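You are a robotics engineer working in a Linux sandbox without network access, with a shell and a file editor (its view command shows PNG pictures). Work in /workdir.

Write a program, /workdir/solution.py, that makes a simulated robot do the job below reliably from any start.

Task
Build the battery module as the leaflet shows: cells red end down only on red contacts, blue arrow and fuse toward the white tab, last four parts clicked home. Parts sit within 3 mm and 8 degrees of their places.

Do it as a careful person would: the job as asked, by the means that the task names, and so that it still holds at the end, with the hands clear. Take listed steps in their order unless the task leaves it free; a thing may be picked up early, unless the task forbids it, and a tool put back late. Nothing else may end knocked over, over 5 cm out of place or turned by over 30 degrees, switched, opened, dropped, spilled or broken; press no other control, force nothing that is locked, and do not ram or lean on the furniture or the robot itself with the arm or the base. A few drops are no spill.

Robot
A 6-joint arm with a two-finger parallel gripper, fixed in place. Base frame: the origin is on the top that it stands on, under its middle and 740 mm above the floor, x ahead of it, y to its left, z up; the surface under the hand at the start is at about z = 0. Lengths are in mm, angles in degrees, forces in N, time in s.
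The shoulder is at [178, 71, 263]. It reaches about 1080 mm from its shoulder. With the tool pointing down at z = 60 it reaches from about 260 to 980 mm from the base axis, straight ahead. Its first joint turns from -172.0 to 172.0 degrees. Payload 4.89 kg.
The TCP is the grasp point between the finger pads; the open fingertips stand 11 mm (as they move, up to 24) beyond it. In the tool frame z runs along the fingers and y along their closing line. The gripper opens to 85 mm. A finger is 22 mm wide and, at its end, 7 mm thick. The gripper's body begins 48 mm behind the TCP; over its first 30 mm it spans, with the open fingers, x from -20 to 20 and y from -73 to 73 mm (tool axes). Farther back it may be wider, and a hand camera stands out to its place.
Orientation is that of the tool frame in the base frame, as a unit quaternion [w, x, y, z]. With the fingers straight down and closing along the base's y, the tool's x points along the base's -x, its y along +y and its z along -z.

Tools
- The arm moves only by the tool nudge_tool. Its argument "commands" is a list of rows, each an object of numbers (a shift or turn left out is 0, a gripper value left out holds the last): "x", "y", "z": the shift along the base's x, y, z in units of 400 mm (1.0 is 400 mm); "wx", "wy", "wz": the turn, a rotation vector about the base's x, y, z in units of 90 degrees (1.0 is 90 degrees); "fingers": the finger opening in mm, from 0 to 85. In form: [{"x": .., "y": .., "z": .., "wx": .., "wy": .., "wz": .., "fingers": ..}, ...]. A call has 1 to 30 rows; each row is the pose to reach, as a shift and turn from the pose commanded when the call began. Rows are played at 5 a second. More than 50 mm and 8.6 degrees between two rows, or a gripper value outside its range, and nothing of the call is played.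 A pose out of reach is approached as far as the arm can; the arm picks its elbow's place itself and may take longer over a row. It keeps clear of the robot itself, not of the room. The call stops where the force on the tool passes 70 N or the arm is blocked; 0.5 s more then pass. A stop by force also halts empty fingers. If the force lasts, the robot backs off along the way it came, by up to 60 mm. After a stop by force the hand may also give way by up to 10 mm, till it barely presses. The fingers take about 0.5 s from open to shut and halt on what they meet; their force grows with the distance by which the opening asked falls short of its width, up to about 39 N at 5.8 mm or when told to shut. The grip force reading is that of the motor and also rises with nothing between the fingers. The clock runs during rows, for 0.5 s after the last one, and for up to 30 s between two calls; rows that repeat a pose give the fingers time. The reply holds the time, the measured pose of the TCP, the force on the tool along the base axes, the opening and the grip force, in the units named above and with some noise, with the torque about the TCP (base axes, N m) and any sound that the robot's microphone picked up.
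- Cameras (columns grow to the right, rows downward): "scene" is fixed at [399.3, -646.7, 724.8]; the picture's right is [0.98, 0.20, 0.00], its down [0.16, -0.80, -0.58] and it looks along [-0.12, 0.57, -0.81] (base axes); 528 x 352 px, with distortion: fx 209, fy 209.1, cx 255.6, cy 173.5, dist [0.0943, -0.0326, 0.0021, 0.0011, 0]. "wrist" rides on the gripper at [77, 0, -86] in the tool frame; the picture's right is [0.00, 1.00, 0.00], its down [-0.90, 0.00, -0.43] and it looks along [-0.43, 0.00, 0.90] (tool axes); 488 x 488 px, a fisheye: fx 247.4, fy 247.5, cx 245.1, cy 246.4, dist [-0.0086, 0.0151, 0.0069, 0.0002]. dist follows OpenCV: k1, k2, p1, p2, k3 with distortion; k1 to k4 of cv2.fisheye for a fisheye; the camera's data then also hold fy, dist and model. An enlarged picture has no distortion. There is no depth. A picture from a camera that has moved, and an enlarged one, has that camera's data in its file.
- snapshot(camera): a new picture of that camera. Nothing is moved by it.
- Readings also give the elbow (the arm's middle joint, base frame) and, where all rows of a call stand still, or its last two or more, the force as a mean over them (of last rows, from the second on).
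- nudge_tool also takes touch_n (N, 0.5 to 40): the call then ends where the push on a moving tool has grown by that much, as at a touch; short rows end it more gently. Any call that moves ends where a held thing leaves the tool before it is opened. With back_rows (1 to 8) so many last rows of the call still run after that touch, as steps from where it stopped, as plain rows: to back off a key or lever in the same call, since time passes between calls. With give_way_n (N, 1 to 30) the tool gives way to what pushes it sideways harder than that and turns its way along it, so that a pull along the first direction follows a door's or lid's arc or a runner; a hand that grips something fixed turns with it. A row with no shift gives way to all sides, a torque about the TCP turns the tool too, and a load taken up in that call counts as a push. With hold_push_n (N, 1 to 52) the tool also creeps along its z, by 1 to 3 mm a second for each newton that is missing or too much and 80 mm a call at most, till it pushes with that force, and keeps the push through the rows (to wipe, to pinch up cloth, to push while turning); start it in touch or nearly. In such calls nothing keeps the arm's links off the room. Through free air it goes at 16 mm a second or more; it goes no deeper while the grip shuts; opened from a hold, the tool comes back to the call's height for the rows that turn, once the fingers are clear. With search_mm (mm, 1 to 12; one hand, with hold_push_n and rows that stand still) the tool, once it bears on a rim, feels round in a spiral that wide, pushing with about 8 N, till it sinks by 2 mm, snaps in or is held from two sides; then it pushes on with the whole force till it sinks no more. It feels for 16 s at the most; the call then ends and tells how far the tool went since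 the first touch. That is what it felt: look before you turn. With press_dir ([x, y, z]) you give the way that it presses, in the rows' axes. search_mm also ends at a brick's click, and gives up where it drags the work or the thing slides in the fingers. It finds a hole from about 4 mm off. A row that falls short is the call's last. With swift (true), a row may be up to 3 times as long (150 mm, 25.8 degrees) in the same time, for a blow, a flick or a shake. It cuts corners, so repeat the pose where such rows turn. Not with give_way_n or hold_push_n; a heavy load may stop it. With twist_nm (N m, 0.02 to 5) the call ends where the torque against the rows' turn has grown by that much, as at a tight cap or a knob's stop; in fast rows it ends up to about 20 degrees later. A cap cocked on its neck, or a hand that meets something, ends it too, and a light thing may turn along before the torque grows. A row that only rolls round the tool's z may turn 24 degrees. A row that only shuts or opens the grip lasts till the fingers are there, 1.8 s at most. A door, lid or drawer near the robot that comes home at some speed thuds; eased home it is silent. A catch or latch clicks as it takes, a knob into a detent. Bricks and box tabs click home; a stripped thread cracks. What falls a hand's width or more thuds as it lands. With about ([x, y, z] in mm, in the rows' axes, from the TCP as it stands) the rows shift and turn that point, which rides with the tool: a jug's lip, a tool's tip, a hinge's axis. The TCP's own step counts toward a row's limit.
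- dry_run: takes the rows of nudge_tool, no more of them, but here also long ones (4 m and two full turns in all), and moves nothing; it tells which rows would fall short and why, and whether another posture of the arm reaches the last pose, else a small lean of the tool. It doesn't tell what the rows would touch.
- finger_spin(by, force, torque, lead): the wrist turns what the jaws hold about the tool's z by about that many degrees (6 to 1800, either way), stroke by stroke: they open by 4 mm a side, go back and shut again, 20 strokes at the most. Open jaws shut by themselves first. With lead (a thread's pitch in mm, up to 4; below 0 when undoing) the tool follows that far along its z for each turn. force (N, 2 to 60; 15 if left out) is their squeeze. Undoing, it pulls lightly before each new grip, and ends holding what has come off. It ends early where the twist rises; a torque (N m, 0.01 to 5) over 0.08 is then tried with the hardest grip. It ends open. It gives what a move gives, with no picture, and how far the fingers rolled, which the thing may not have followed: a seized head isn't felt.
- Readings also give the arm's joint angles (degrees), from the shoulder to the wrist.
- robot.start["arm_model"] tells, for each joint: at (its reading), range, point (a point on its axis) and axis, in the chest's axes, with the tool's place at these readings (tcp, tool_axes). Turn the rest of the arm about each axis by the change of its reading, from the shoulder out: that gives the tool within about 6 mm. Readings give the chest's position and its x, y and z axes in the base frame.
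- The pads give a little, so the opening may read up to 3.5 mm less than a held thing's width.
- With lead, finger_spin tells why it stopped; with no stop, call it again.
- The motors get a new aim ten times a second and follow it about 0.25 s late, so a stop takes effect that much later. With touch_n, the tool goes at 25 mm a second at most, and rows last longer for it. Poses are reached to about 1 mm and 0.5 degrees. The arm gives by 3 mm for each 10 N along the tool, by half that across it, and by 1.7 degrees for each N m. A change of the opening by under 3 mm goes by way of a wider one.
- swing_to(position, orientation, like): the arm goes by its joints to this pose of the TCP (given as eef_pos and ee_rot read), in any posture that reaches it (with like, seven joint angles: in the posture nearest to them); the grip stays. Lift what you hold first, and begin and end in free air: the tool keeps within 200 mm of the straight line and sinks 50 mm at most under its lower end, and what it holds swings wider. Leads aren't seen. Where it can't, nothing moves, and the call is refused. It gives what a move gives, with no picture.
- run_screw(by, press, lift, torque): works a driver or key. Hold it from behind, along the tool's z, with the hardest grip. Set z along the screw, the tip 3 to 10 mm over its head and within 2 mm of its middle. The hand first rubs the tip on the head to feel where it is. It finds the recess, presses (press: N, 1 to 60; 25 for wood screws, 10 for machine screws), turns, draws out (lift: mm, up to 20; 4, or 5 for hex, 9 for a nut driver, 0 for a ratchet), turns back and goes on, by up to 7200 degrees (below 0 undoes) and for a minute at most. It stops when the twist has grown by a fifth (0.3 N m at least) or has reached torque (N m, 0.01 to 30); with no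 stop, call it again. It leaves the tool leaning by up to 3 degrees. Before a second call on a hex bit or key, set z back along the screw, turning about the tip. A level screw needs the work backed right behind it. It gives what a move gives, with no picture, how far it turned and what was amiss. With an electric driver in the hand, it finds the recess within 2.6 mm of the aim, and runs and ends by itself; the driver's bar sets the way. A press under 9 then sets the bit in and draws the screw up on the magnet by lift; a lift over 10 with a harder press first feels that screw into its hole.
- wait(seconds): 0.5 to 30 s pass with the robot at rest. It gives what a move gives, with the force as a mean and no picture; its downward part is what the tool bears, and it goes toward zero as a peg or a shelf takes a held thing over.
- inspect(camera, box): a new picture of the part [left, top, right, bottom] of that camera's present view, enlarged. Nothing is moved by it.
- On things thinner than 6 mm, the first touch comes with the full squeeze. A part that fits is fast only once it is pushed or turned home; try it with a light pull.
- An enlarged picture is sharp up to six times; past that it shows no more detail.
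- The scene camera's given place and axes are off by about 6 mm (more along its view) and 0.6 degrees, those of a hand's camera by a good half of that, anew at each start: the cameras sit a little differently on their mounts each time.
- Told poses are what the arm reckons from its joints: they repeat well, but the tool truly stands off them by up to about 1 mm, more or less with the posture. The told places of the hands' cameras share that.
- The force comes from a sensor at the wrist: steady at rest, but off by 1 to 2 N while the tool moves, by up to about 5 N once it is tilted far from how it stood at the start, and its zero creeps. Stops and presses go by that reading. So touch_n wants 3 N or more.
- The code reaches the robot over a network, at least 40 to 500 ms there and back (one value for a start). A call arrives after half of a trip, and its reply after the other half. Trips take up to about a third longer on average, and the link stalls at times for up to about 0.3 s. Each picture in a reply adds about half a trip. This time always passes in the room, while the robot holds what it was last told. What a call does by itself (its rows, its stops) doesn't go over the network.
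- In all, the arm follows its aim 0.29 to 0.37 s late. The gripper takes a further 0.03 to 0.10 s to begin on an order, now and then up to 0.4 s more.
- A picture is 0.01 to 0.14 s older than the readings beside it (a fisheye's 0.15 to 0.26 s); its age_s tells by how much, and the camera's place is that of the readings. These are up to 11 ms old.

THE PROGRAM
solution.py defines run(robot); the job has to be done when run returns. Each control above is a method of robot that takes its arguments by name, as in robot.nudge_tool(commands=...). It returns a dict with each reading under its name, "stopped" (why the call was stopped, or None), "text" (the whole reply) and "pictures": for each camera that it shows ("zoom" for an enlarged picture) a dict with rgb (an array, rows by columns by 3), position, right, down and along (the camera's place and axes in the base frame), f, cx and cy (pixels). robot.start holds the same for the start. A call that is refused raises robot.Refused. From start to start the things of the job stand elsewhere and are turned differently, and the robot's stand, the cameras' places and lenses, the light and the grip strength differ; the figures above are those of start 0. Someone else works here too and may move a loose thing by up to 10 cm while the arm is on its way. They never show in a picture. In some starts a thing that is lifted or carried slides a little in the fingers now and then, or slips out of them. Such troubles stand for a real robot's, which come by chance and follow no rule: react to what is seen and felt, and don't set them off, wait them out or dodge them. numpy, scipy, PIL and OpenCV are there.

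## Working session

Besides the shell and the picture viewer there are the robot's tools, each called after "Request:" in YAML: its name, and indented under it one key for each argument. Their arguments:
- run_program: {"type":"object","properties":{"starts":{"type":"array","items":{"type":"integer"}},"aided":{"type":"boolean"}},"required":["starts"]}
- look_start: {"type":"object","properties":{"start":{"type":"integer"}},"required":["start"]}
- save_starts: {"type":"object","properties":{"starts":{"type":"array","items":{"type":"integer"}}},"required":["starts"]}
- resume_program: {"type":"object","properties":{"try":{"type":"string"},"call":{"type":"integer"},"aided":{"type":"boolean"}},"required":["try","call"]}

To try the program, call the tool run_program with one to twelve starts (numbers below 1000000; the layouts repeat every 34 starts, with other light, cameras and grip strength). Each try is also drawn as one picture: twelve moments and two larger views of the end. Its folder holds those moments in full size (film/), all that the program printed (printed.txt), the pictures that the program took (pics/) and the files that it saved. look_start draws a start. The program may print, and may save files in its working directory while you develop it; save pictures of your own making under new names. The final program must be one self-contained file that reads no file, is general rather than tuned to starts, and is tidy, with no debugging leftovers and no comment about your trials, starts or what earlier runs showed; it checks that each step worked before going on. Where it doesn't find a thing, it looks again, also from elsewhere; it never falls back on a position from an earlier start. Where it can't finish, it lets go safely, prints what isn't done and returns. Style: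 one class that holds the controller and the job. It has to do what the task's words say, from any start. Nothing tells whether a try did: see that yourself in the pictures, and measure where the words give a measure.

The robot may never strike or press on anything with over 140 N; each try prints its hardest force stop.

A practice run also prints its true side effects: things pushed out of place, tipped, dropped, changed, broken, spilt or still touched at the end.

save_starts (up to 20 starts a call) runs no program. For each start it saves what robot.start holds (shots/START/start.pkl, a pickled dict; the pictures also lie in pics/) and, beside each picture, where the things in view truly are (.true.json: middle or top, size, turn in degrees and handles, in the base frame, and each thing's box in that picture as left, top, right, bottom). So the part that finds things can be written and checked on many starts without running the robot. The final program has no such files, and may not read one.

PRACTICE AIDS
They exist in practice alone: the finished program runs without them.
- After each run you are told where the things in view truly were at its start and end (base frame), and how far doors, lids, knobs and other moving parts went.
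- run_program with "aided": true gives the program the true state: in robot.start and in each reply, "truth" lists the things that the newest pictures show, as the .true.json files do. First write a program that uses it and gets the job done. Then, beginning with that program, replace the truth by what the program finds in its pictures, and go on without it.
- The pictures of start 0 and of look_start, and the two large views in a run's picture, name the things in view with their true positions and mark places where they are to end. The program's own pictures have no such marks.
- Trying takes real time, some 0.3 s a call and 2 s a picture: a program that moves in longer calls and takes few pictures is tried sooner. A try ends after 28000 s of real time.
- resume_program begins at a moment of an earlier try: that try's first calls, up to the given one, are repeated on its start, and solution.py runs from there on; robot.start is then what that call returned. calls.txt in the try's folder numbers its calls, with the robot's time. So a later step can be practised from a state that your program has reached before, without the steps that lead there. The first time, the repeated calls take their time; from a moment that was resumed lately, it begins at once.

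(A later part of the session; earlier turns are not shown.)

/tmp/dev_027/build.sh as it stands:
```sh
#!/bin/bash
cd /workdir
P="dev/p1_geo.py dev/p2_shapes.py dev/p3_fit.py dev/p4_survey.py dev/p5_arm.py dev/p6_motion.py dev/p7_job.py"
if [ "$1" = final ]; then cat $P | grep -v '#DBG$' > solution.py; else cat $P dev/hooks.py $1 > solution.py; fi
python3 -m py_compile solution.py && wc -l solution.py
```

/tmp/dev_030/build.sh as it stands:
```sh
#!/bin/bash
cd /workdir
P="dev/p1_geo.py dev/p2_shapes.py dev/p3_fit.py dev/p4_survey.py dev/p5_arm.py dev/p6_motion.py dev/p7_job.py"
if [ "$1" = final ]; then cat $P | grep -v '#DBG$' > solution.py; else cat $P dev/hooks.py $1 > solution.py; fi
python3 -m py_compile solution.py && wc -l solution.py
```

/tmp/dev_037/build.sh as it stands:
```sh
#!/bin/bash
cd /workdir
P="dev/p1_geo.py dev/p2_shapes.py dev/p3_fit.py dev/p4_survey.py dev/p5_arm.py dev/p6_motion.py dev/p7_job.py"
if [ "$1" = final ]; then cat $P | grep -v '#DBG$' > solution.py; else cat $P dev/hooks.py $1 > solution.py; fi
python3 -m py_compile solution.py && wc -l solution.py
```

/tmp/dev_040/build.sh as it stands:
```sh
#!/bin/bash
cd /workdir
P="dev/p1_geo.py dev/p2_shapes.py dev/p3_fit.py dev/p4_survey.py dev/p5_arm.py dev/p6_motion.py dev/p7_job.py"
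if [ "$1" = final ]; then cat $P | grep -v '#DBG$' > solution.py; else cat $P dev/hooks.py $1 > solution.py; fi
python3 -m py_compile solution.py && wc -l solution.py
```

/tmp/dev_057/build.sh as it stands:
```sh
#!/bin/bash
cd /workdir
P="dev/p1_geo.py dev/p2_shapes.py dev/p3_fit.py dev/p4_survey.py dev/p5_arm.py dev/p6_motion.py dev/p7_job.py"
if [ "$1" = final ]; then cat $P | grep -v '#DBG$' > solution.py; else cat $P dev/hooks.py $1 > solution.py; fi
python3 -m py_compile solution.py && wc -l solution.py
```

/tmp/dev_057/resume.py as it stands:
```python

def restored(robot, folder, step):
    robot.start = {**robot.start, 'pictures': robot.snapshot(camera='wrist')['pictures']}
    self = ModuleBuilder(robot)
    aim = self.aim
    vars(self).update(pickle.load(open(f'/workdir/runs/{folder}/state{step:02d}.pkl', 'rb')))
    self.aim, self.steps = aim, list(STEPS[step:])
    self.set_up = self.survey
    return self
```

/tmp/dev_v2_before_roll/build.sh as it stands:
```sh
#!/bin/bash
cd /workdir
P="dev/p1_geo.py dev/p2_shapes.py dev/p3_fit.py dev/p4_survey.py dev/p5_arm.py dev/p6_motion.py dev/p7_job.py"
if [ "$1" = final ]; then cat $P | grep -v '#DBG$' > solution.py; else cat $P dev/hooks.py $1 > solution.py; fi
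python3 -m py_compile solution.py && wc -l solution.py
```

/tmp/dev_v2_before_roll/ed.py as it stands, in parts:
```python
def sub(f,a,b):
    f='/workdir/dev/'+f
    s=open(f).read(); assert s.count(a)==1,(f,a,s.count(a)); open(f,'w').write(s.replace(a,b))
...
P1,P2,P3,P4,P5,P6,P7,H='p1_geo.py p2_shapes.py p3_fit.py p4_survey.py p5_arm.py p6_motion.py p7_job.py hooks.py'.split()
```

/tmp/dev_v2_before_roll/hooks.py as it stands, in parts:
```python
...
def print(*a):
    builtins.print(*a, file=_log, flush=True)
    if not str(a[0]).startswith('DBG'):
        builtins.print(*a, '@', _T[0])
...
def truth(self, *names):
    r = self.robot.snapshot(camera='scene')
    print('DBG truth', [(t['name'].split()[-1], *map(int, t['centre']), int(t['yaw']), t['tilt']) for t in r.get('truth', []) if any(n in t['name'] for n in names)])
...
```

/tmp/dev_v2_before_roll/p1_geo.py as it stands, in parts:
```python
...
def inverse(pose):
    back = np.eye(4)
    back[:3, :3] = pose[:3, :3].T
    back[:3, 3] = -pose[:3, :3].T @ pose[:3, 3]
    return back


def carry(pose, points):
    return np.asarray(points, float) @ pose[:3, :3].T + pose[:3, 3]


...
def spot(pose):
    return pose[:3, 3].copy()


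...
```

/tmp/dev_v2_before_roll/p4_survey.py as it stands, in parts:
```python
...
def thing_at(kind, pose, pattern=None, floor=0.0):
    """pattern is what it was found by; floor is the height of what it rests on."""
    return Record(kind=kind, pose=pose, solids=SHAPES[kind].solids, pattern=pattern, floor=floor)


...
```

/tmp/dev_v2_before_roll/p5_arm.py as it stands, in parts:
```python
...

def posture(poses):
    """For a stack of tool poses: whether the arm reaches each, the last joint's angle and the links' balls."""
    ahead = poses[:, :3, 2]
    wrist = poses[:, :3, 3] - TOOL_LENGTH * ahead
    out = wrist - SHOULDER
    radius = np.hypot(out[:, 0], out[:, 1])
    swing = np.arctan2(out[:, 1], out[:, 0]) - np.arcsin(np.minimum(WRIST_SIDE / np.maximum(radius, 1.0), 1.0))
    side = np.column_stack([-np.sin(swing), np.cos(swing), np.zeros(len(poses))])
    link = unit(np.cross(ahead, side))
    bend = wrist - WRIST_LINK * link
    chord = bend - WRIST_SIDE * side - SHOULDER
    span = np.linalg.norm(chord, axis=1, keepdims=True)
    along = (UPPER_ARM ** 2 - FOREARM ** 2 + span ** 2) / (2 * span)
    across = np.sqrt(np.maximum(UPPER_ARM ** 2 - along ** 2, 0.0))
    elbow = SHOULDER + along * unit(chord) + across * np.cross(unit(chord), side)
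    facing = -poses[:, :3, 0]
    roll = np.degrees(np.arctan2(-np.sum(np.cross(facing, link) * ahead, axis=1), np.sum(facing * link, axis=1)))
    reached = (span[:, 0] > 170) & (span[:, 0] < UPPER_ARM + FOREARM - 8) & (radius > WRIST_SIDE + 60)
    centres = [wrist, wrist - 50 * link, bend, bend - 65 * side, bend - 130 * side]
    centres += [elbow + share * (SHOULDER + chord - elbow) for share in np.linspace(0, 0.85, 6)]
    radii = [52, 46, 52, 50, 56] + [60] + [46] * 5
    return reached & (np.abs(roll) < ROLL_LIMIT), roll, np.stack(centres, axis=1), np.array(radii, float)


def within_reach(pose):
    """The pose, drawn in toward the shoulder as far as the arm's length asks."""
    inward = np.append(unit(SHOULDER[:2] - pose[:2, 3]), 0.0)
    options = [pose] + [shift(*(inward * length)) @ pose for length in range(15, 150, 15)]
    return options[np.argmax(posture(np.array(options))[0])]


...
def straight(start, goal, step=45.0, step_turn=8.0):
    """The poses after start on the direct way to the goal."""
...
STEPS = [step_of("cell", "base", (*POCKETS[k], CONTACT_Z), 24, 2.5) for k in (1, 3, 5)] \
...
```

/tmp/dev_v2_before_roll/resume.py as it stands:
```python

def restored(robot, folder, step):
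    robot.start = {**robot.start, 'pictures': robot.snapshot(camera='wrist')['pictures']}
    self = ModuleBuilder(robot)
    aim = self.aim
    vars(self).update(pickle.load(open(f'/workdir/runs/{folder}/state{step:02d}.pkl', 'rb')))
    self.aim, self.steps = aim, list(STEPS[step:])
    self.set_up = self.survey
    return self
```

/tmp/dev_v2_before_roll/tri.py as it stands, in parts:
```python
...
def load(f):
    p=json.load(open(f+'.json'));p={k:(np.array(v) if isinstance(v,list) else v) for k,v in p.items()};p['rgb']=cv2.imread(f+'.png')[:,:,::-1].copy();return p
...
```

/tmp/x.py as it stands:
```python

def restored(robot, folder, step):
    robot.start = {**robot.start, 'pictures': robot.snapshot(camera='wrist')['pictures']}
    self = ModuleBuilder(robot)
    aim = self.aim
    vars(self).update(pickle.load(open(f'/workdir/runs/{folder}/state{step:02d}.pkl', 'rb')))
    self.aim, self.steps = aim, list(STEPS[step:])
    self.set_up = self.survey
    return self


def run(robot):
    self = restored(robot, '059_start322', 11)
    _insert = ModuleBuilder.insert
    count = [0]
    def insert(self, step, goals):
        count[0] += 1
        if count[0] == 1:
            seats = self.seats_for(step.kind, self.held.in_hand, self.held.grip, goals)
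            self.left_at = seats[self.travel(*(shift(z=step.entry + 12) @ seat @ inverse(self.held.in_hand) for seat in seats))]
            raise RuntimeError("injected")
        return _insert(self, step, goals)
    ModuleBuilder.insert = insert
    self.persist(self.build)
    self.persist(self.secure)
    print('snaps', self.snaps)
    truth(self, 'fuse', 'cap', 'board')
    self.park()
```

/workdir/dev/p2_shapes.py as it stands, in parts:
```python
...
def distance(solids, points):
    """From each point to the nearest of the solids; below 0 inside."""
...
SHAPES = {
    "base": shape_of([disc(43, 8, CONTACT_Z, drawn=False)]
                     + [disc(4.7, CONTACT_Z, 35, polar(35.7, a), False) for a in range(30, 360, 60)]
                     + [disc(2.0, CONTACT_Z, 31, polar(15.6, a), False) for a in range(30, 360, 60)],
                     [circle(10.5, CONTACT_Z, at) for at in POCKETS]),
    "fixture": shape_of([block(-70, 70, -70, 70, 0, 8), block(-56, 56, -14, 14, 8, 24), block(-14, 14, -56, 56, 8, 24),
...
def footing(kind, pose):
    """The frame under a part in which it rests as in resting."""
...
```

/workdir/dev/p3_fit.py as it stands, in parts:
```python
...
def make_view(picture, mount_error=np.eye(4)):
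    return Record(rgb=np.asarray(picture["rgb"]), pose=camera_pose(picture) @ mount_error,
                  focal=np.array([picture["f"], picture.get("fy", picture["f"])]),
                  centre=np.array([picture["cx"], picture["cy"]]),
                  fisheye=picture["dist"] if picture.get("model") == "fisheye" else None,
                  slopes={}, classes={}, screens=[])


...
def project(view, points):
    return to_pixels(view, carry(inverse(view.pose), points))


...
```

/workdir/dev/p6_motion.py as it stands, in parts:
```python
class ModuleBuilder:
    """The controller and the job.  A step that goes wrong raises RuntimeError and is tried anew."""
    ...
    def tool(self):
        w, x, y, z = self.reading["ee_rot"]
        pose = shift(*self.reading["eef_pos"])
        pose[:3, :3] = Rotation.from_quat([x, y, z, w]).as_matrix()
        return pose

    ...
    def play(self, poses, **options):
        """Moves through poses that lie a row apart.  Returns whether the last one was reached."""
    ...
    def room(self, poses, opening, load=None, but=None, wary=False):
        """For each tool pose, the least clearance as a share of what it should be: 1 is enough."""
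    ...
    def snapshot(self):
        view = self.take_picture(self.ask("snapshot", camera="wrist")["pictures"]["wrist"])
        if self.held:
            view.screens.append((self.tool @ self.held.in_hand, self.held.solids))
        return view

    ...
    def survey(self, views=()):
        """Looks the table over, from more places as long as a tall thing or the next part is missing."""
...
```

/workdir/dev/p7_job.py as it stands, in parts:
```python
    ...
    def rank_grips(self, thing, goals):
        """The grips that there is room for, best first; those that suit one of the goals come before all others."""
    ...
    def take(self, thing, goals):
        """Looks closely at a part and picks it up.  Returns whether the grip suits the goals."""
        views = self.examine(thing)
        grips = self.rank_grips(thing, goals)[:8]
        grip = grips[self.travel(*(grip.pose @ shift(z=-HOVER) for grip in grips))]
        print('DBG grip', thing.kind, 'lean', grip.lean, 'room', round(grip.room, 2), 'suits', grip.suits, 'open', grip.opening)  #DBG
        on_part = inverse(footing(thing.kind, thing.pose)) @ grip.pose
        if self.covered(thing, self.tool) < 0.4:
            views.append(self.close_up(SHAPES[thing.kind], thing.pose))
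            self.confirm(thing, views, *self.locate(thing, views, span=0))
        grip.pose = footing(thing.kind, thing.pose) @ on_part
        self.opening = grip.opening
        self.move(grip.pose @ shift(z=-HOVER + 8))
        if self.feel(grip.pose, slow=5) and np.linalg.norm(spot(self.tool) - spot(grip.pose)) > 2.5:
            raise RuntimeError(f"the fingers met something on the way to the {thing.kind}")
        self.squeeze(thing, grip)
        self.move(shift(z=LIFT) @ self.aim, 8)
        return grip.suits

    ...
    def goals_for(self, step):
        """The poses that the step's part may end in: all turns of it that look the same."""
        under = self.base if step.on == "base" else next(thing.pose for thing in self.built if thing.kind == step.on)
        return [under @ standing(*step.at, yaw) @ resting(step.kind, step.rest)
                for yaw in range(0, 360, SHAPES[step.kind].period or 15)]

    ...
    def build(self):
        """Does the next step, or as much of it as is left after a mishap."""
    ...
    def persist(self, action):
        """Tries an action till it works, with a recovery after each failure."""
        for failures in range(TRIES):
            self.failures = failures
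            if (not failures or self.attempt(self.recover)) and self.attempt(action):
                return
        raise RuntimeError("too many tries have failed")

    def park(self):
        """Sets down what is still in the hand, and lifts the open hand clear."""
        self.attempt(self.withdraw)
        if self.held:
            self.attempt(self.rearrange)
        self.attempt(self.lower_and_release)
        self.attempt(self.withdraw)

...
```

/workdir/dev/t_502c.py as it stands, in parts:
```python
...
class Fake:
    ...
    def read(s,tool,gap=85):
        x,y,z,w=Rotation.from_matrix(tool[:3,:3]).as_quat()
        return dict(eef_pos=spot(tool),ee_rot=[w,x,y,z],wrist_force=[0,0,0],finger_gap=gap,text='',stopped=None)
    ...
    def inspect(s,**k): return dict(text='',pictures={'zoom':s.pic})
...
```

```bash
cd /workdir; cat runs/062_start322/log.txt | cut -c1-220; tail -16 runs/062_start322/calls.txt; ls runs/062_start322/film
```

```text
DBG STEP 11 fuse t 804.5
DBG 1 t808 locate fuse 0.91 [ 835.  -255.5    7.3] tilt 87.6 [0.77] | true-est [ 0.   0.5 -0.3] tilt 90 yaw -156.0
DBG grip fuse lean 30 room 0.78 suits True open 36
DBG 2 t815 locate fuse 0.87 [ 835.  -255.2    6.4] tilt 91.3 [0.59] | true-est [-0.   0.2  0.6] tilt 90 yaw -156.0
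DBG heard: pop 0 nudge_tool
DBG squeeze gap 29.2 F [ 0.   0.3 -0.1] off [-0.2  0.5  0.6]
Trouble: injected.
503 804.5 s inspect
504 804.8 s snapshot
505 805.3 s dry_run
506 807.8 s nudge_tool
507 808.0 s snapshot
508 808.3 s inspect
509 809.5 s dry_run
510 815.2 s nudge_tool
511 815.3 s inspect
512 817.3 s nudge_tool
513 821.0 s nudge_tool
514 822.7 s nudge_tool
515 824.5 s nudge_tool
516 824.9 s dry_run
517 829.7 s nudge_tool
518 831.8 s nudge_tool
00_804s.png
01_804s.png
02_804s.png
03_804s.png
04_804s.png
05_804s.png
06_832s.png
07_832s.png
08_832s.png
09_832s.png
10_832s.png
11_832s.png
```

```bash
cd /workdir; cat dev/resume.py > /tmp/x.py; cat >> /tmp/x.py <<'E'


def run(robot):
    self = restored(robot, '059_start322', 11)
    pickle.dump(robot.start.get('arm_model'), open('arm.pkl', 'wb'))
    def feel(self, goal, push=5.0, step=4.0, slow=8.0):
        for k, pose in enumerate(straight(self.aim, goal, 5)):
            self.play([pose] * 2)
            r = robot.snapshot(camera='scene') if k % 2 else robot.snapshot(camera='wrist')
            print('DBG k', k, spot(self.tool), self.force, self.reading['joint angles'] if 'joint angles' in self.reading else [l for l in self.reading['text'].split('\n') if 'joint' in l], self.snaps,
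                  [(t['name'].split()[-1], t['centre'], t['tilt']) for t in r.get('truth', []) if any(n in t['name'] for n in ('cap', 'guard'))])
            print('DBG links', posture(self.tool[None])[2][0].round(0).tolist())
        robot.snapshot(camera='scene')
        p = robot.snapshot(camera='scene')['pictures']['scene']
        u = project(make_view(p), np.array([[610, -260, 160.0]]))[0]
        robot.inspect(camera='scene', box=[int(u[0]) - 50, int(u[1]) - 50, int(u[0]) + 50, int(u[1]) + 50])
        raise KeyError
    ModuleBuilder.feel = feel
    try:
        self.build()
    except KeyError:
        pass
E
dev/build.sh /tmp/x.py
```

```text
2020 solution.py
```

Request:
resume_program:
  try: "059_start322"
  call: 503
  aided: true

```text
start 322: the program ran to its end; ended at 830 s after 28 calls; force stops 0; side effects: guard board is still touched; fuse block is still touched; picture: runs/063_start322/film.png
truly, at the start (base frame, mm): green battery cell middle [184.0, -360.0, 33.0], turned -28.0 degrees; green battery cell middle [364.0, -284.0, 39.0], turned -33.0 degrees; green battery cell middle [416.0, -280.0, 39.0], turned -10.0 degrees; green battery cell middle [632.0, -153.0, 33.0], turned -87.0 degrees; green battery cell middle [342.0, -342.0, 39.0], turned 36.0 degrees; green battery cell middle [429.0, -509.0, 33.0], turned -164.0 degrees; green battery cell middle [407.0, -412.0, 33.0], turned -114.0 degrees; bus plate middle [762.0, -385.0, 27.0], turned 42.0 degrees; spacer sleeve middle [871.0, -119.0, 13.0], turned -89.0 degrees; guard board middle [973.0, -286.0, 10.0], turned -93.0 degrees; retainer cap middle [859.0, -381.0, 9.0], turned 51.0 degrees; orange fuse middle [835.0, -255.0, 7.0], turned -156.0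 degrees; module case middle [425.0, -149.0, 68.0], turned 85.0 degrees; module lid middle [769.0, -141.0, 7.0], turned -179.0 degrees; cell rack middle [392.0, -310.0, 9.0], turned 4.0 degrees
truly, at the end (base frame, mm): green battery cell middle [600.0, -318.0, 48.0], turned -89.0 degrees; green battery cell middle [624.0, -305.0, 48.0], turned -98.0 degrees; green battery cell middle [577.0, -277.0, 48.0], turned 127.0 degrees; green battery cell middle [577.0, -304.0, 48.0], turned -97.0 degrees; bus plate middle [600.0, -289.0, 100.0], turned 0.0 degrees; guard board middle [600.0, -290.0, 121.0], turned 0.0 degrees; retainer cap middle [600.0, -289.0, 123.0], turned 167.0 degrees; orange fuse middle [835.0, -255.0, 7.0], turned -156.0 degrees; module case middle [425.0, -149.0, 68.0], turned 85.0 degrees; module lid middle [769.0, -141.0, 7.0], turned -179.0 degrees; fuse block middle [873.0, -254.0, 9.0], turned -13.0 degrees; board rest middle [750.0, -240.0, 5.0], turned 0.0 degrees; contact base middle [600.0, -295.0, 22.0], turned 0.0 degrees; module leaflet middle [725.0, 40.0, 133.0], turned 6.0 degrees; cell rack middle [392.0, -310.0, 9.0], turned 4.0 degrees
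```

```bash
cd /workdir; cat runs/063_start322/log.txt | cut -c1-330; ls runs/063_start322/pics | tail -8
```

```text
DBG STEP 11 fuse t 804.5
DBG 1 t808 locate fuse 0.91 [ 835.  -255.6    7.3] tilt 87.5 [0.77] | true-est [ 0.   0.6 -0.3] tilt 90 yaw -156.0
DBG grip fuse lean 30 room 0.78 suits True open 36
DBG 2 t815 locate fuse 0.87 [ 835.  -255.3    6.4] tilt 91.2 [0.59] | true-est [-0.   0.3  0.6] tilt 90 yaw -156.0
DBG k 0 [ 814.4 -226.8   55.7] [0.3 1.  0.2] [-21.7, 53.1, 0.0, 88.0, 169.6, 105.8, 43.0] 1 [('board', [601.0, -289.0, 121.0], 0), ('cap', [601.0, -289.0, 123.0], 0)]
DBG links [[736.0, -125.0, 260.0], [695.0, -108.0, 237.0], [654.0, -92.0, 213.0], [630.0, -152.0, 213.0], [606.0, -213.0, 213.0], [376.0, -126.0, 518.0], [415.0, -141.0, 466.0], [454.0, -157.0, 414.0], [492.0, -172.0, 362.0], [531.0, -187.0, 310.0], [570.0, -203.0, 258.0]]
DBG k 1 [ 816.1 -228.9   51.7] [-0.2  0.9  0.1] [-21.8, 53.7, 0.0, 87.5, 169.7, 105.7, 42.9] 1 [('board', [601.0, -289.0, 121.0], 0), ('cap', [601.0, -289.0, 123.0], 0)]
DBG links [[737.0, -127.0, 256.0], [697.0, -110.0, 233.0], [656.0, -94.0, 209.0], [632.0, -154.0, 209.0], [607.0, -215.0, 209.0], [378.0, -127.0, 514.0], [417.0, -143.0, 462.0], [456.0, -158.0, 410.0], [494.0, -174.0, 358.0], [533.0, -189.0, 306.0], [572.0, -205.0, 255.0]]
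DBG k 2 [ 817.9 -231.1   47.9] [-0.3  0.6  0.1] [-21.9, 54.3, 0.0, 87.0, 169.8, 105.6, 42.8] 1 [('board', [601.0, -289.0, 121.0], 0), ('cap', [601.0, -289.0, 123.0], 0)]
DBG links [[739.0, -129.0, 253.0], [698.0, -112.0, 229.0], [658.0, -96.0, 205.0], [633.0, -156.0, 205.0], [609.0, -217.0, 205.0], [380.0, -129.0, 511.0], [419.0, -144.0, 459.0], [458.0, -160.0, 407.0], [496.0, -176.0, 355.0], [535.0, -191.0, 303.0], [573.0, -207.0, 251.0]]
DBG k 3 [ 819.  -232.9   44.5] [ 0.   0.9 -0.3] [-22.0, 54.8, 0.0, 86.7, 170.0, 105.6, 42.7] 1 [('board', [601.0, -289.0, 121.0], 0), ('cap', [601.0, -289.0, 123.0], 0)]
DBG links [[740.0, -131.0, 249.0], [699.0, -114.0, 225.0], [659.0, -98.0, 201.0], [634.0, -158.0, 201.0], [610.0, -218.0, 201.0], [382.0, -130.0, 508.0], [421.0, -146.0, 456.0], [459.0, -161.0, 404.0], [498.0, -177.0, 352.0], [536.0, -193.0, 299.0], [575.0, -208.0, 247.0]]
DBG k 4 [ 819.9 -234.9   40.1] [-0.1  1.   0.2] [-22.2, 55.4, 0.0, 86.3, 170.2, 105.5, 42.6] 1 [('board', [601.0, -289.0, 121.0], 0), ('cap', [601.0, -289.0, 123.0], 0)]
DBG links [[741.0, -133.0, 245.0], [700.0, -116.0, 221.0], [660.0, -99.0, 197.0], [635.0, -160.0, 197.0], [611.0, -220.0, 197.0], [384.0, -132.0, 504.0], [422.0, -147.0, 452.0], [461.0, -163.0, 400.0], [499.0, -179.0, 348.0], [537.0, -194.0, 295.0], [575.0, -210.0, 243.0]]
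DBG k 5 [ 821.  -237.    36.3] [-0.5  0.5  0.1] [-22.3, 55.9, 0.0, 85.8, 170.4, 105.5, 42.5] 1 [('board', [601.0, -289.0, 121.0], 0), ('cap', [601.0, -289.0, 123.0], 0)]
DBG links [[742.0, -135.0, 241.0], [702.0, -118.0, 217.0], [661.0, -101.0, 193.0], [636.0, -162.0, 193.0], [612.0, -222.0, 193.0], [386.0, -133.0, 501.0], [424.0, -149.0, 449.0], [462.0, -165.0, 396.0], [500.0, -180.0, 344.0], [538.0, -196.0, 292.0], [577.0, -212.0, 239.0]]
DBG k 6 [ 822.9 -239.2   32.4] [-0.2  0.8  0.1] [-22.3, 56.6, 0.0, 85.2, 170.3, 105.7, 42.9] 1 [('board', [601.0, -289.0, 121.0], 0), ('cap', [601.0, -289.0, 123.0], 0)]
DBG links [[745.0, -136.0, 237.0], [704.0, -120.0, 213.0], [664.0, -103.0, 189.0], [639.0, -163.0, 189.0], [614.0, -223.0, 189.0], [388.0, -135.0, 497.0], [426.0, -150.0, 445.0], [465.0, -166.0, 392.0], [503.0, -182.0, 340.0], [541.0, -197.0, 288.0], [579.0, -213.0, 235.0]]
DBG k 7 [ 824.3 -241.1   29.1] [-0.6  0.7  0.7] [-22.4, 57.1, 0.0, 84.7, 170.4, 105.6, 42.8] 1 [('board', [600.0, -289.0, 121.0], 1), ('cap', [600.0, -289.0, 123.0], 0)]
DBG links [[746.0, -139.0, 234.0], [705.0, -122.0, 210.0], [665.0, -105.0, 186.0], [640.0, -165.0, 186.0], [615.0, -225.0, 186.0], [390.0, -136.0, 494.0], [428.0, -152.0, 442.0], [466.0, -168.0, 389.0], [504.0, -183.0, 337.0], [542.0, -199.0, 285.0], [580.0, -215.0, 232.0]]
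581_scene.json
581_scene.png
582_scene.json
582_scene.png
583_scene.json
583_scene.png
584_zoom.json
584_zoom.png
```

View /workdir/runs/063_start322/film.png

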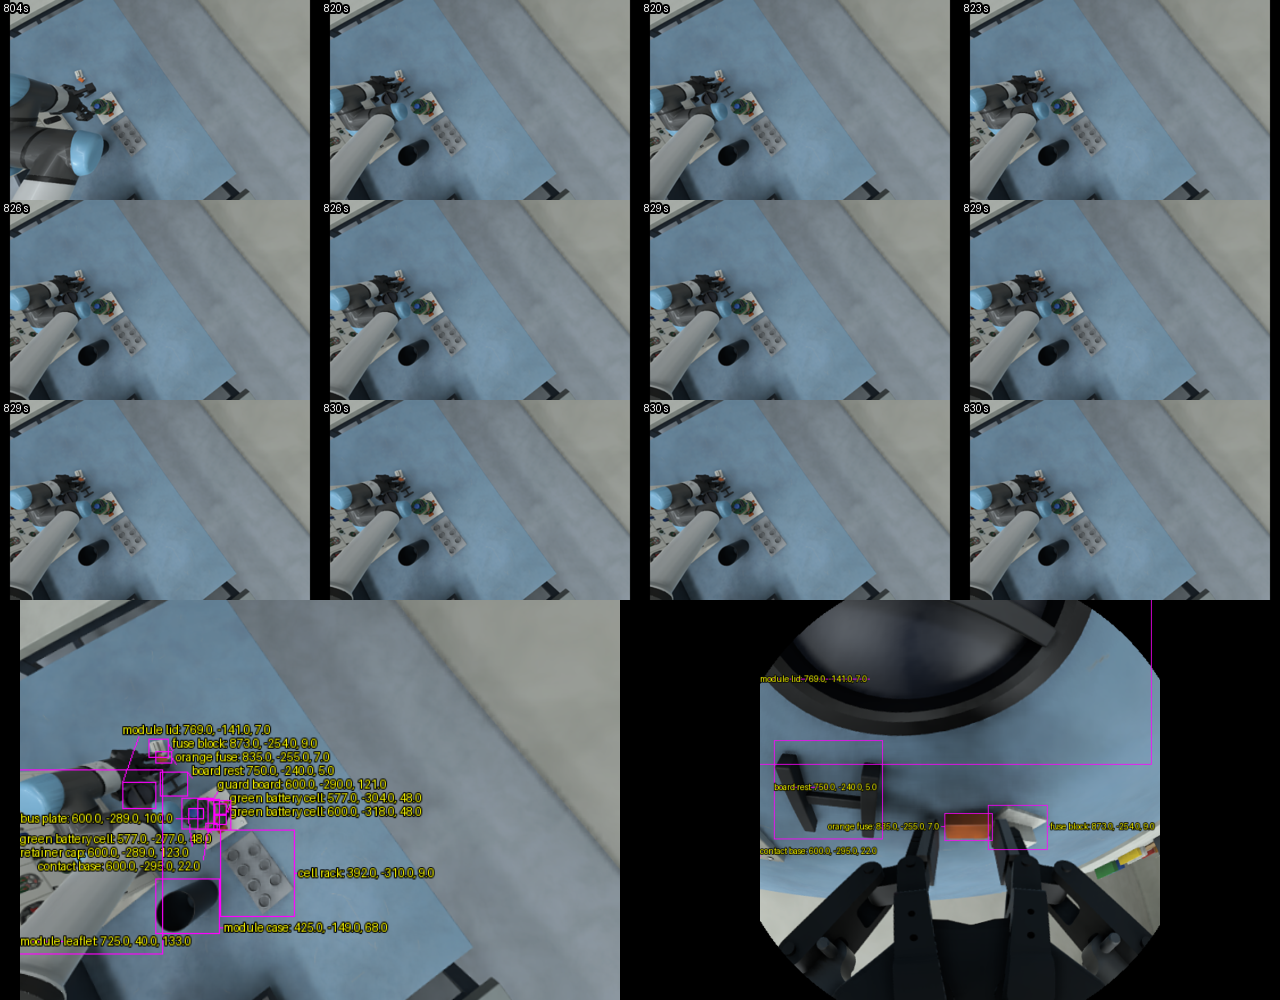

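```bash
cd /workdir; cat > dev/t_322b.py <<'E'
exec(open('/workdir/dev/env.py').read())
st=pickle.load(open('/workdir/runs/059_start322/state11.pkl','rb'))
for L in ([[745.0, -136.0, 237.0], [704.0, -120.0, 213.0], [664.0, -103.0, 189.0], [639.0, -163.0, 189.0], [614.0, -223.0, 189.0], [579.0, -213.0, 235.0]],
          [[746.0, -139.0, 234.0], [705.0, -122.0, 210.0], [665.0, -105.0, 186.0], [640.0, -165.0, 186.0], [615.0, -225.0, 186.0], [580.0, -215.0, 232.0]]):
    L=np.array(L)
    for t in st['built'][7:]:
        print(t.kind, distance(t.solids,carry(inverse(t.pose),L)).round(0))
for s in SHAPES['board'].solids: print(s.middle, s.half, s.round)
for k in ('board','cap','fuse','case'): print(k, [(s.middle.round(0).tolist(), s.half.round(0).tolist()) for s in thing_at(k,np.eye(4)).solids])
E
python3 dev/t_322b.py; grep -n "def footing" -A14 dev/p*.py; grep -n "def righted" -A12 dev/p*.py;  grep -n "def upright" -A8 dev/p*.py; grep -h "DBG grip" runs/05[0-9]_*/log.txt | awk '{for(i=1;i<=NF;i++) if($i=="room") print $3, ($(i+1)<0.5?"<0.5":($(i+1)<1?"<1":($(i+1)<1.5?"<1.5":">=1.5")))}' | sort | uniq -c
```

```text
bus plate [229. 204. 189. 139.  91. 134.]
sleeve [233. 211. 199. 142.  95. 140.]
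board [209. 185. 173. 115.  68. 114.]
cap [225. 204. 194. 134.  80. 124.]
bus plate [226. 201. 186. 136.  87. 130.]
sleeve [230. 208. 196. 139.  91. 137.]
board [206. 182. 171. 112.  65. 111.]
cap [222. 202. 192. 131.  77. 120.]
[0.   0.   1.25] [38.5  38.5   1.25] True
[25.   0.   9.4] [ 6.7 17.   6.9] False
[-25.2    0.    11.25] [ 6.5  13.2   8.75] False
board [([0.0, 0.0, 1.0], [38.0, 38.0, 1.0]), ([25.0, 0.0, 9.0], [7.0, 17.0, 7.0]), ([-25.0, 0.0, 11.0], [6.0, 13.0, 9.0])]
cap [([0.0, 0.0, 9.0], [12.0, 12.0, 9.0])]
fuse [([0.0, 0.0, 22.0], [4.0, 14.0, 10.0]), ([0.0, -9.0, 6.0], [0.0, 4.0, 6.0]), ([0.0, 9.0, 6.0], [0.0, 4.0, 6.0])]
case [([0.0, 0.0, 68.0], [43.0, 43.0, 68.0])]
dev/p2_shapes.py:109:def footing(kind, pose):
dev/p2_shapes.py-110-    """The frame under a part in which it rests as in resting."""
dev/p2_shapes.py-111-    rest = rest_of(pose)
dev/p2_shapes.py-112-    if rest == SIDE:
dev/p2_shapes.py-113-        rolls = [pose @ turn(z=roll) for roll in np.arange(0, 360, SHAPES[kind].period or 1.0)]
dev/p2_shapes.py-114-        pose = min(rolls, key=lambda rolled: rolled[2, 0])
dev/p2_shapes.py-115-    return pose @ inverse(resting(kind, rest))
dev/p2_shapes.py-116-
dev/p2_shapes.py-117-
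dev/p2_shapes.py-118-def pinch(point, width, depth, floor, yaws, leans=(0, 15, 25, 35, 45), spares=(14, 7), charge=0.0, builds=True):
dev/p2_shapes.py-119-    """Pads on both sides of point, their tips up to depth past it, but not below floor; leans go either way.
dev/p2_shapes.py-120-
dev/p2_shapes.py-121-    charge is added to the cost of its grips.  Without builds, it only serves to get the part out into the open.
dev/p2_shapes.py-122-    """
dev/p2_shapes.py-123-    return Record(point=np.array(point, float), width=width, depth=depth, floor=floor, yaws=yaws, spares=spares,
dev/p2_shapes.py:104:def righted(kind, pose):
dev/p2_shapes.py-105-    """Of the poses in which the part looks the same, one that is not upside down."""
dev/p2_shapes.py-106-    return pose @ resting(kind, DOWN) if kind in REVERSIBLE and rest_of(pose) == DOWN else pose
dev/p2_shapes.py-107-
dev/p2_shapes.py-108-
dev/p2_shapes.py-109-def footing(kind, pose):
dev/p2_shapes.py-110-    """The frame under a part in which it rests as in resting."""
dev/p2_shapes.py-111-    rest = rest_of(pose)
dev/p2_shapes.py-112-    if rest == SIDE:
dev/p2_shapes.py-113-        rolls = [pose @ turn(z=roll) for roll in np.arange(0, 360, SHAPES[kind].period or 1.0)]
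dev/p2_shapes.py-114-        pose = min(rolls, key=lambda rolled: rolled[2, 0])
dev/p2_shapes.py-115-    return pose @ inverse(resting(kind, rest))
dev/p2_shapes.py-116-
dev/p1_geo.py:84:def upright(pose):
dev/p1_geo.py-85-    """The pose with its z set plumb by the least turn."""
dev/p1_geo.py-86-    axis = unit(np.cross(pose[:3, 2], [0.0, 0.0, 1.0]))
dev/p1_geo.py-87-    level = turn(*(axis * tilt(pose))) @ pose
dev/p1_geo.py-88-    level[:3, 3] = pose[:3, 3]
dev/p1_geo.py-89-    return level
dev/p1_geo.py-90-
      1 board <1
      3 board <1.5
     29 board >=1.5
      1 bus <1
      1 bus <1.5
     35 bus >=1.5
      1 cap <1.5
     36 cap >=1.5
     31 case >=1.5
      1 cell <1
      6 cell <1.5
    317 cell >=1.5
      3 fuse <1
      5 fuse <1.5
     24 fuse >=1.5
      2 lid <1.5
     23 lid >=1.5
      3 sleeve <1
     28 sleeve >=1.5
```

View /workdir/runs/063_start322/pics/584_zoom.png

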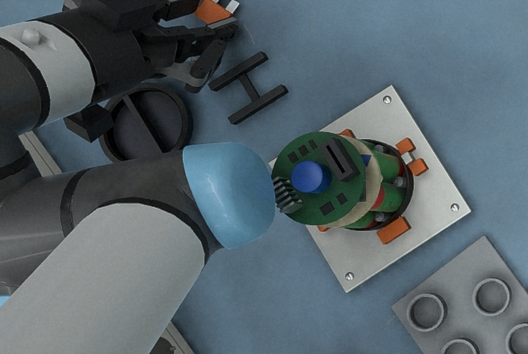

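```bash
cd /workdir; cat dev/env.py | head -30; cat dev/ed.py; ls -d runs/*/ | wc -l; ls runs/*/state11.pkl | wc -l; nproc
```

```text
import json,pickle,glob,sys,time
for _f in ('p1_geo','p2_shapes','p3_fit','p4_survey','p5_arm'): exec(open(f'/workdir/dev/{_f}.py').read())
np.set_printoptions(precision=2,suppress=True,linewidth=160)
def loadpic(f):
    f=f[:-4] if f.endswith('.png') else f
    p=json.load(open(f+'.json'));p['rgb']=cv2.imread(f+'.png')[:,:,::-1].copy();return p
def draw(view,shape,pose,screens=(),img=None,col=(255,255,0)):
    a=view.rgb.copy() if img is None else img
    _,px,_,_=outline(view,shape,pose,[*screens,*view.screens])
    for u in px: cv2.circle(a,(int(round(u[0]*16)),int(round(u[1]*16))),12,col,-1,cv2.LINE_AA,4)
    return a
def sheet(ims,n,out='/workdir/dev/m.png',scale=1):
    H=max(i.shape[0] for i in ims);W=max(i.shape[1] for i in ims);o=[]
    for i in ims:
        c=np.zeros((H,W,3),np.uint8);c[:i.shape[0],:i.shape[1]]=i;o.append(c)
    while len(o)%n:o.append(o[0]*0)
    a=np.vstack([np.hstack(o[k:k+n]) for k in range(0,len(o),n)])
    if scale!=1:a=cv2.resize(a,None,fx=scale,fy=scale,interpolation=cv2.INTER_AREA)
    cv2.imwrite(out,a[:,:,::-1])
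def rectify(view,pose,half,ppm=5):
    t=np.arange(-half*ppm,half*ppm+1)/ppm;X,Y=np.meshgrid(t,-t)
    return sample(view.rgb,project(view,carry(pose,np.dstack([X,Y,0*X]))))
def grid(a,half,ppm,step=10):
    a=a.copy()
    for k in range(-int(half//step)*step,int(half)+1,step):
        q=int(round((k+half)*ppm));a[q,::4]=(255,255,0) if k else (255,0,255);a[::4,q]=(255,255,0) if k else (255,0,255)
    return a
def loadd(f):
    d=pickle.load(open(f,'rb'));d['views']=[Record(**w,slopes={},classes={}) for w in d['views']];return d
def sharp(V,sh,p,screens=()):
def sub(f,a,b):
    f='/workdir/dev/'+f
    s=open(f).read(); assert s.count(a)==1,(f,a,s.count(a)); open(f,'w').write(s.replace(a,b))
def cut(f,a,b,new):
    f='/workdir/dev/'+f
    s=open(f).read(); i=s.index(a); j=s.index(b,i) if b else len(s); open(f,'w').write(s[:i]+new+s[j:])
P1,P2,P3,P4,P5,P6,P7,H='p1_geo.py p2_shapes.py p3_fit.py p4_survey.py p5_arm.py p6_motion.py p7_job.py hooks.py'.split()
229
116
2
```

```bash
cd /workdir; cp -r dev /tmp/dev_before_balls; python3 - <<'E'
exec(open('/workdir/dev/ed.py').read())
sub(P5,"""    centres = [wrist, wrist - 50 * link, bend, bend - 65 * side, bend - 130 * side]
""","""    centres = [wrist, wrist - 50 * link, bend, bend - 30 * link] + [bend - length * side for length in (65, 130, 160)]
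""")
sub(P5,"radii = [52, 46, 52, 50, 56] + [60] + [46] * 5","radii = [52, 46, 52, 52, 50, 58, 58] + [60] + [46] * 5")
sub(P7,"""        grip.pose = footing(thing.kind, thing.pose) @ on_part
""","""        grip.pose = footing(thing.kind, thing.pose) @ on_part
        if self.room([grip.pose], grip.opening, but=thing)[0] < -0.1 * self.failures:
            raise RuntimeError(f"the {thing.kind} lies so that there is no room for this grip")
""")
E
cat > dev/t_balls.py <<'E'
exec(open('/workdir/dev/env.py').read())
new=posture
src=open('/tmp/dev_before_balls/p5_arm.py').read(); i=src.index('def posture'); j=src.index('def within_reach')
exec(src[i:j]); old=posture
import builtins
exec(open('/workdir/dev/p6_motion.py').read()+open('/workdir/dev/p7_job.py').read())
t0=time.time()
part=int(sys.argv[1])
seen=set()
for f in sorted(glob.glob('/workdir/runs/0[45]*/state11.pkl'))[::-1]:
    lay=int(f.split('start')[1].split('/')[0])%34
    if lay in seen: continue
    seen.add(lay)
    if lay%2!=part: continue
    out=[]
    for k in (3,5,7,9,11,12,13):
        try: st=pickle.load(open(f.replace('11.pkl',f'{k:02d}.pkl'),'rb'))
        except Exception as e: continue
        b=ModuleBuilder.__new__(ModuleBuilder); vars(b).update(st); b.steps=list(STEPS[k:]); b.failures=0
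        step=b.steps[0]
        try:
            goals=b.goals_for(step)
            th=[t for t in b.things if t.kind==step.kind][0]
            r=[]
            for posture in (old,new):
                g=b.rank_grips(th,goals)
                r.append((bool(g[0].suits),round(g[0].room,1),round(g[0].cost,1),g[0].lean) if g else None)
        except Exception as e:
            out.append((k,repr(e)[:40])); continue
        if r[0]!=r[1]: out.append((k,r))
    builtins.print(lay,f.split('/')[3],out,round(time.time()-t0),flush=True)
E
(timeout 250 python3 dev/t_balls.py 0 > /tmp/b0.txt 2>&1 & timeout 250 python3 dev/t_balls.py 1 > /tmp/b1.txt 2>&1; wait); cat /tmp/b0.txt /tmp/b1.txt | sed 's/np.float64//g' | cut -c1-260
```

```text
22 059_start328 [(3, [(False, (1.7), (3.2), 0), (False, (1.6), (3.2), 0)]), (5, [(False, (1.7), (3.2), 0), (False, (1.6), (3.2), 0)])] 4
20 059_start326 [] 9
16 059_start322 [] 12
2 056_start308 [(11, "IndexError('list index out of range')")] 12
0 055_start306 [] 16
32 055_start304 [] 21
30 055_start302 [(11, [(True, (1.6), (-1.5), 30), (True, (1.5), (-1.5), 30)])] 24
28 055_start300 [] 28
25 059_start331 [] 4
21 059_start327 [] 8
19 059_start325 [(13, [(True, (1.7), (-1.6), 0), (True, (1.6), (-1.6), 0)])] 11
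17 059_start323 [(9, [(True, (1.9), (-1.3), 0), (True, (1.8), (-1.3), 0)]), (11, [(True, (2.3), (-1.8), 30), (True, (2.2), (-1.8), 30)]), (13, [(True, (2.5), (-1.8), 0), (True, (1.5), (-1.6), 0)])] 16
15 059_start321 [] 20
3 055_start309 [(11, [(True, (3.0), (-1.8), 30), (True, (2.9), (-1.8), 30)])] 22
1 055_start307 [(11, [(True, (3.0), (-1.8), 30), (True, (2.9), (-1.8), 30)])] 27
33 055_start305 [] 31
31 055_start303 [] 35
29 055_start301 [(11, [(False, (1.1), (5.9), -15), (False, (1.2), (6.3), -25)])] 39
```

```bash
cd /workdir; cat dev/resume.py > /tmp/x.py; cat >> /tmp/x.py <<'E'


def run(robot):
    self = restored(robot, '059_start322', 11)
    _insert = ModuleBuilder.insert
    count = [0]
    def insert(self, step, goals):
        count[0] += 1
        if count[0] == 1:
            truth(self, 'fuse', 'cap', 'board')
            self.survey()
            raise RuntimeError("injected")
        return _insert(self, step, goals)
    ModuleBuilder.insert = insert
    self.persist(self.build)
    self.persist(self.secure)
    print('snaps', self.snaps)
    truth(self, 'fuse', 'cap', 'board')
    self.park()
E
dev/build.sh /tmp/x.py
```

```text
2019 solution.py
```

Request:
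resume_program:
  try: "059_start322"
  call: 503
  aided: true

```text
start 322: the program crashed; ended at 836 s after 23 calls; force stops 0; side effects: module fuse is still touched; picture: runs/064_start322/film.png
truly, at the start (base frame, mm): green battery cell middle [184.0, -360.0, 33.0], turned -28.0 degrees; green battery cell middle [364.0, -284.0, 39.0], turned -33.0 degrees; green battery cell middle [416.0, -280.0, 39.0], turned -10.0 degrees; green battery cell middle [632.0, -153.0, 33.0], turned -87.0 degrees; green battery cell middle [342.0, -342.0, 39.0], turned 36.0 degrees; green battery cell middle [429.0, -509.0, 33.0], turned -164.0 degrees; green battery cell middle [407.0, -412.0, 33.0], turned -114.0 degrees; bus plate middle [762.0, -385.0, 27.0], turned 42.0 degrees; spacer sleeve middle [871.0, -119.0, 13.0], turned -89.0 degrees; guard board middle [973.0, -286.0, 10.0], turned -93.0 degrees; retainer cap middle [859.0, -381.0, 9.0], turned 51.0 degrees; orange fuse middle [835.0, -255.0, 7.0], turned -156.0 degrees; module case middle [425.0, -149.0, 68.0], turned 85.0 degrees; module lid middle [769.0, -141.0, 7.0], turned -179.0 degrees; cell rack middle [392.0, -310.0, 9.0], turned 4.0 degrees
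truly, at the end (base frame, mm): green battery cell middle [600.0, -318.0, 48.0], turned -89.0 degrees; green battery cell middle [624.0, -305.0, 48.0], turned -98.0 degrees; green battery cell middle [623.0, -277.0, 48.0], turned -59.0 degrees; green battery cell middle [577.0, -277.0, 48.0], turned 127.0 degrees; green battery cell middle [577.0, -304.0, 48.0], turned -97.0 degrees; bus plate middle [601.0, -289.0, 100.0], turned 1.0 degrees; guard board middle [601.0, -289.0, 121.0], turned 1.0 degrees; retainer cap middle [601.0, -289.0, 123.0], turned 167.0 degrees; orange fuse middle [835.0, -255.0, 24.0], turned -156.0 degrees; module case middle [425.0, -149.0, 68.0], turned 85.0 degrees; module lid middle [769.0, -141.0, 7.0], turned -179.0 degrees; fuse block middle [873.0, -254.0, 9.0], turned -13.0 degrees; board rest middle [750.0, -240.0, 5.0], turned 0.0 degrees; contact base middle [600.0, -294.0, 22.0], turned 0.0 degrees; module leaflet middle [725.0, 40.0, 133.0], turned 6.0 degrees; cell rack middle [392.0, -310.0, 9.0], turned 4.0 degrees
Trouble: the fuse lies so that there is no room for this grip. @ 814.5
Traceback (most recent call last):
  File "solution.py", line 2015, in run
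    self.persist(self.build)
    ~~~~~~~~~~~~^^^^^^^^^^^^
  File "solution.py", line 1882, in persist
    if (not failures or self.attempt(self.recover)) and self.attempt(action):
                                                        ~~~~~~~~~~~~^^^^^^^^
  File "solution.py", line 1860, in attempt
    action()
    ~~~~~~^^
  File "solution.py", line 1975, in _bd
    return _build(self)
  File "solution.py", line 1849, in build
    self.fetch(step, goals)
    ~~~~~~~~~~^^^^^^^^^^^^^
  File "solution.py", line 1650, in fetch
    thing = self.rearrange(step.rest if step.kind in ("cell", "sleeve", "cap") else None, goals)
  File "solution.py", line 1617, in rearrange
    plans = self.plans_for(rest, goals)
  File "solution.py", line 1598, in plans_for
    for cost, place in self.open_places()[:60]:
                       ~~~~~~~~~~~~~~~~^^
  File "solution.py", line 1584, in open_places
    table = chart_map(self.chart, "table", 0)[..., 0] > 0.6
            ~~~~~~~~~^^^^^^^^^^^^^^^^^^^^^^^^
  File "solution.py", line 646, in chart_map
    if (colour, z) not in chart.maps:
                          ^^^^^^^^^^
AttributeError: 'NoneType' object has no attribute 'maps'
```

```bash
cd /workdir; python3 - <<'E'
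s=open('/tmp/x.py').read()
s=s.replace("            self.survey()\n","").replace("    ModuleBuilder.insert = insert\n","    ModuleBuilder.insert = insert\n    self.survey()\n")
open('/tmp/x.py','w').write(s)
E
dev/build.sh /tmp/x.py
```

```text
2019 solution.py
```

Request:
resume_program:
  try: "059_start322"
  call: 503
  aided: true

```text
start 322: the program ran to its end; ended at 978 s after 114 calls; force stops 0; side effects: none; picture: runs/065_start322/film.png
truly, at the start (base frame, mm): green battery cell middle [184.0, -360.0, 33.0], turned -28.0 degrees; green battery cell middle [364.0, -284.0, 39.0], turned -33.0 degrees; green battery cell middle [416.0, -280.0, 39.0], turned -10.0 degrees; green battery cell middle [632.0, -153.0, 33.0], turned -87.0 degrees; green battery cell middle [342.0, -342.0, 39.0], turned 36.0 degrees; green battery cell middle [429.0, -509.0, 33.0], turned -164.0 degrees; green battery cell middle [407.0, -412.0, 33.0], turned -114.0 degrees; bus plate middle [762.0, -385.0, 27.0], turned 42.0 degrees; spacer sleeve middle [871.0, -119.0, 13.0], turned -89.0 degrees; guard board middle [973.0, -286.0, 10.0], turned -93.0 degrees; retainer cap middle [859.0, -381.0, 9.0], turned 51.0 degrees; orange fuse middle [835.0, -255.0, 7.0], turned -156.0 degrees; module case middle [425.0, -149.0, 68.0], turned 85.0 degrees; module lid middle [769.0, -141.0, 7.0], turned -179.0 degrees; cell rack middle [392.0, -310.0, 9.0], turned 4.0 degrees
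truly, at the end (base frame, mm): green battery cell middle [600.0, -318.0, 48.0], turned -89.0 degrees; green battery cell middle [600.0, -264.0, 48.0], turned -10.0 degrees; green battery cell middle [577.0, -277.0, 48.0], turned 127.0 degrees; green battery cell middle [577.0, -304.0, 48.0], turned -97.0 degrees; bus plate middle [600.0, -290.0, 100.0], turned 0.0 degrees; guard board middle [600.0, -290.0, 121.0], turned 0.0 degrees; retainer cap middle [600.0, -290.0, 123.0], turned 167.0 degrees; orange fuse middle [600.0, -315.0, 133.0], turned -180.0 degrees; module case middle [425.0, -149.0, 68.0], turned 85.0 degrees; module lid middle [769.0, -141.0, 7.0], turned -179.0 degrees; contact base middle [600.0, -294.0, 22.0], turned 0.0 degrees; board rest middle [750.0, -240.0, 5.0], turned 0.0 degrees; cell rack middle [392.0, -310.0, 9.0], turned 4.0 degrees; fuse block middle [873.0, -254.0, 9.0], turned -13.0 degrees; module leaflet middle [725.0, 40.0, 133.0], turned 6.0 degrees
Trouble: injected. @ 837.8
Trouble: the fuse is not where it was seen. @ 889.1
snaps 2 @ 972.9
```

```bash
cd /workdir; grep -v creep runs/065_start322/log.txt | cut -c1-220
```

```text
DBG stock [] missing {}
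DBG STEP 11 fuse t 814.0
DBG 1 t821 locate fuse 0.84 [ 834.4 -255.3    4.5] tilt 90.0 [0.84] | true-est [0.6 0.3 2.5] tilt 90 yaw -156.0
DBG grip fuse lean 30 room 0.52 suits True open 36
DBG 2 t829 locate fuse 0.82 [ 835.  -255.5    6.1] tilt 90.4 [0.63] | true-est [0.  0.5 0.9] tilt 90 yaw -156.0
DBG squeeze gap 29.2 F [-0.4  0.2 -0.2] off [0.1 0.7 0.7]
DBG truth [('board', 601, -289, 121, 1, 0), ('cap', 601, -289, 123, 167, 0), ('fuse', 834, -256, 25, -157, 92), ('block', 873, -254, 9, -13, 0), ('rest', 750, -240, 5, 0, 0)]
Trouble: injected.
DBG 3 t844 in hand fuse 0.83 [ 567.5 -475.    50.5] tilt 91.4 [-0.   0.8 -1.6] [ 1.2 -1.5 -0.7] | true-est [-0.5  0.   0.5] tilt 92 yaw 135.0
DBG stock [] missing {}
DBG STEP 11 fuse t 870.4
DBG 4 t876 anew board 0.87 [ 600.6 -289.6  120.7] tilt 0.0 [-0.   0.3  0.1] | true-est [0.4 0.6 0.3] tilt 0 yaw 1.0
DBG 5 t879 locate fuse 0.92 [ 565.9 -476.9    4.5] tilt 90.0 [0.92] | true-est [0.1 0.9 0.5] tilt 90 yaw 135.0
DBG grip fuse lean 30 room 2.79 suits True open 43
DBG 6 t889 locate fuse 0.55 [ 565.9 -476.9    4.5] tilt 90.0 [0.55] | true-est [ 52.1 -37.1   0.5] tilt 90 yaw 136.0
Trouble: the fuse is not where it was seen.
DBG stock [] missing {}
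DBG STEP 11 fuse t 907.0
DBG 7 t914 anew board 0.84 [ 600.7 -289.7  120.8] tilt 0.0 [ 0.1 -0.1  0.1] | true-est [0.3 0.7 0.2] tilt 0 yaw 1.0
DBG 8 t917 locate fuse 0.92 [ 617.2 -514.4    4.5] tilt 90.0 [0.92] | true-est [0.8 0.4 0.5] tilt 90 yaw 136.0
DBG grip fuse lean 38 room 2.17 suits True open 36
DBG 9 t924 locate fuse 0.77 [ 617.6 -514.5    3.8] tilt 90.3 [0.7] | true-est [0.4 0.5 1.2] tilt 90 yaw 136.0
DBG squeeze gap 28.8 F [1.5 1.6 0.7] off [ 0.1 -0.8  1.3]
DBG 10 t938 in hand fuse 0.86 [ 601.  -315.9  159.2] tilt 0.5 [-1.4  0.1 -0.4] [ 0.  -0.5  0.3] | true-est [-0.  -0.1  0.8] tilt 0 yaw -180.0
DBG felt [-0.1  0.   7.9] [-0.2  0.5  2.2] False
DBG heard: snap 2 nudge_tool
DBG centre [0.5 0.7] [0.2 0.4 1.5]
DBG centred [-0.2 -0.1] [0.  0.9 0.5] None
DBG 11 t973 built fuse 0.97 [ 600.3 -315.   133.5] tilt 0.6 [0.3 0.7 2.2] [-0.6 -0.3 -0.4] | true-est [-0.3 -0.  -0.5] tilt 1 yaw -180.0
DBG 12 t973 anew board 0.90 [ 600.4 -290.4  120.7] tilt 0.0 [ 0.6  0.4 -0.1] | true-est [-0.4  0.4  0.3] tilt 0 yaw 0.0
DBG TRUTH 12 [('green battery cell', [600.0, -318.0, 48.0], -89.0, 180), ('green battery cell', [600.0, -264.0, 48.0], -10.0, 0), ('green battery cell', [624.0, -305.0, 48.0], -98.0, 0), ('green battery cell', [577.0, -2
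snaps 2
DBG truth [('board', 600, -290, 121, 0, 0), ('cap', 600, -290, 123, 167, 0), ('fuse', 600, -315, 133, -180, 1), ('rest', 750, -240, 5, 0, 0), ('block', 873, -254, 9, -13, 0)]
```

```bash
cd /workdir; dev/build.sh final; cp solution.py /tmp/final_v4.py; grep -c DBG solution.py; awk 'length>120{print FILENAME": "FNR": "length}' solution.py; grep -n "^class \|^import \|^from " solution.py; grep -n "open(\|pickle\|truth" solution.py; python3 -m pyflakes solution.py 2>/dev/null | head; ls runs | grep -c "start6[0-9][0-9]"
```

```text
1893 solution.py
0
6:import itertools
7:from collections import Counter
8:from types import SimpleNamespace as Record
10:import cv2
11:import numpy as np
12:from scipy.optimize import least_squares
13:from scipy.spatial.transform import Rotation
975:class ModuleBuilder:
0
```

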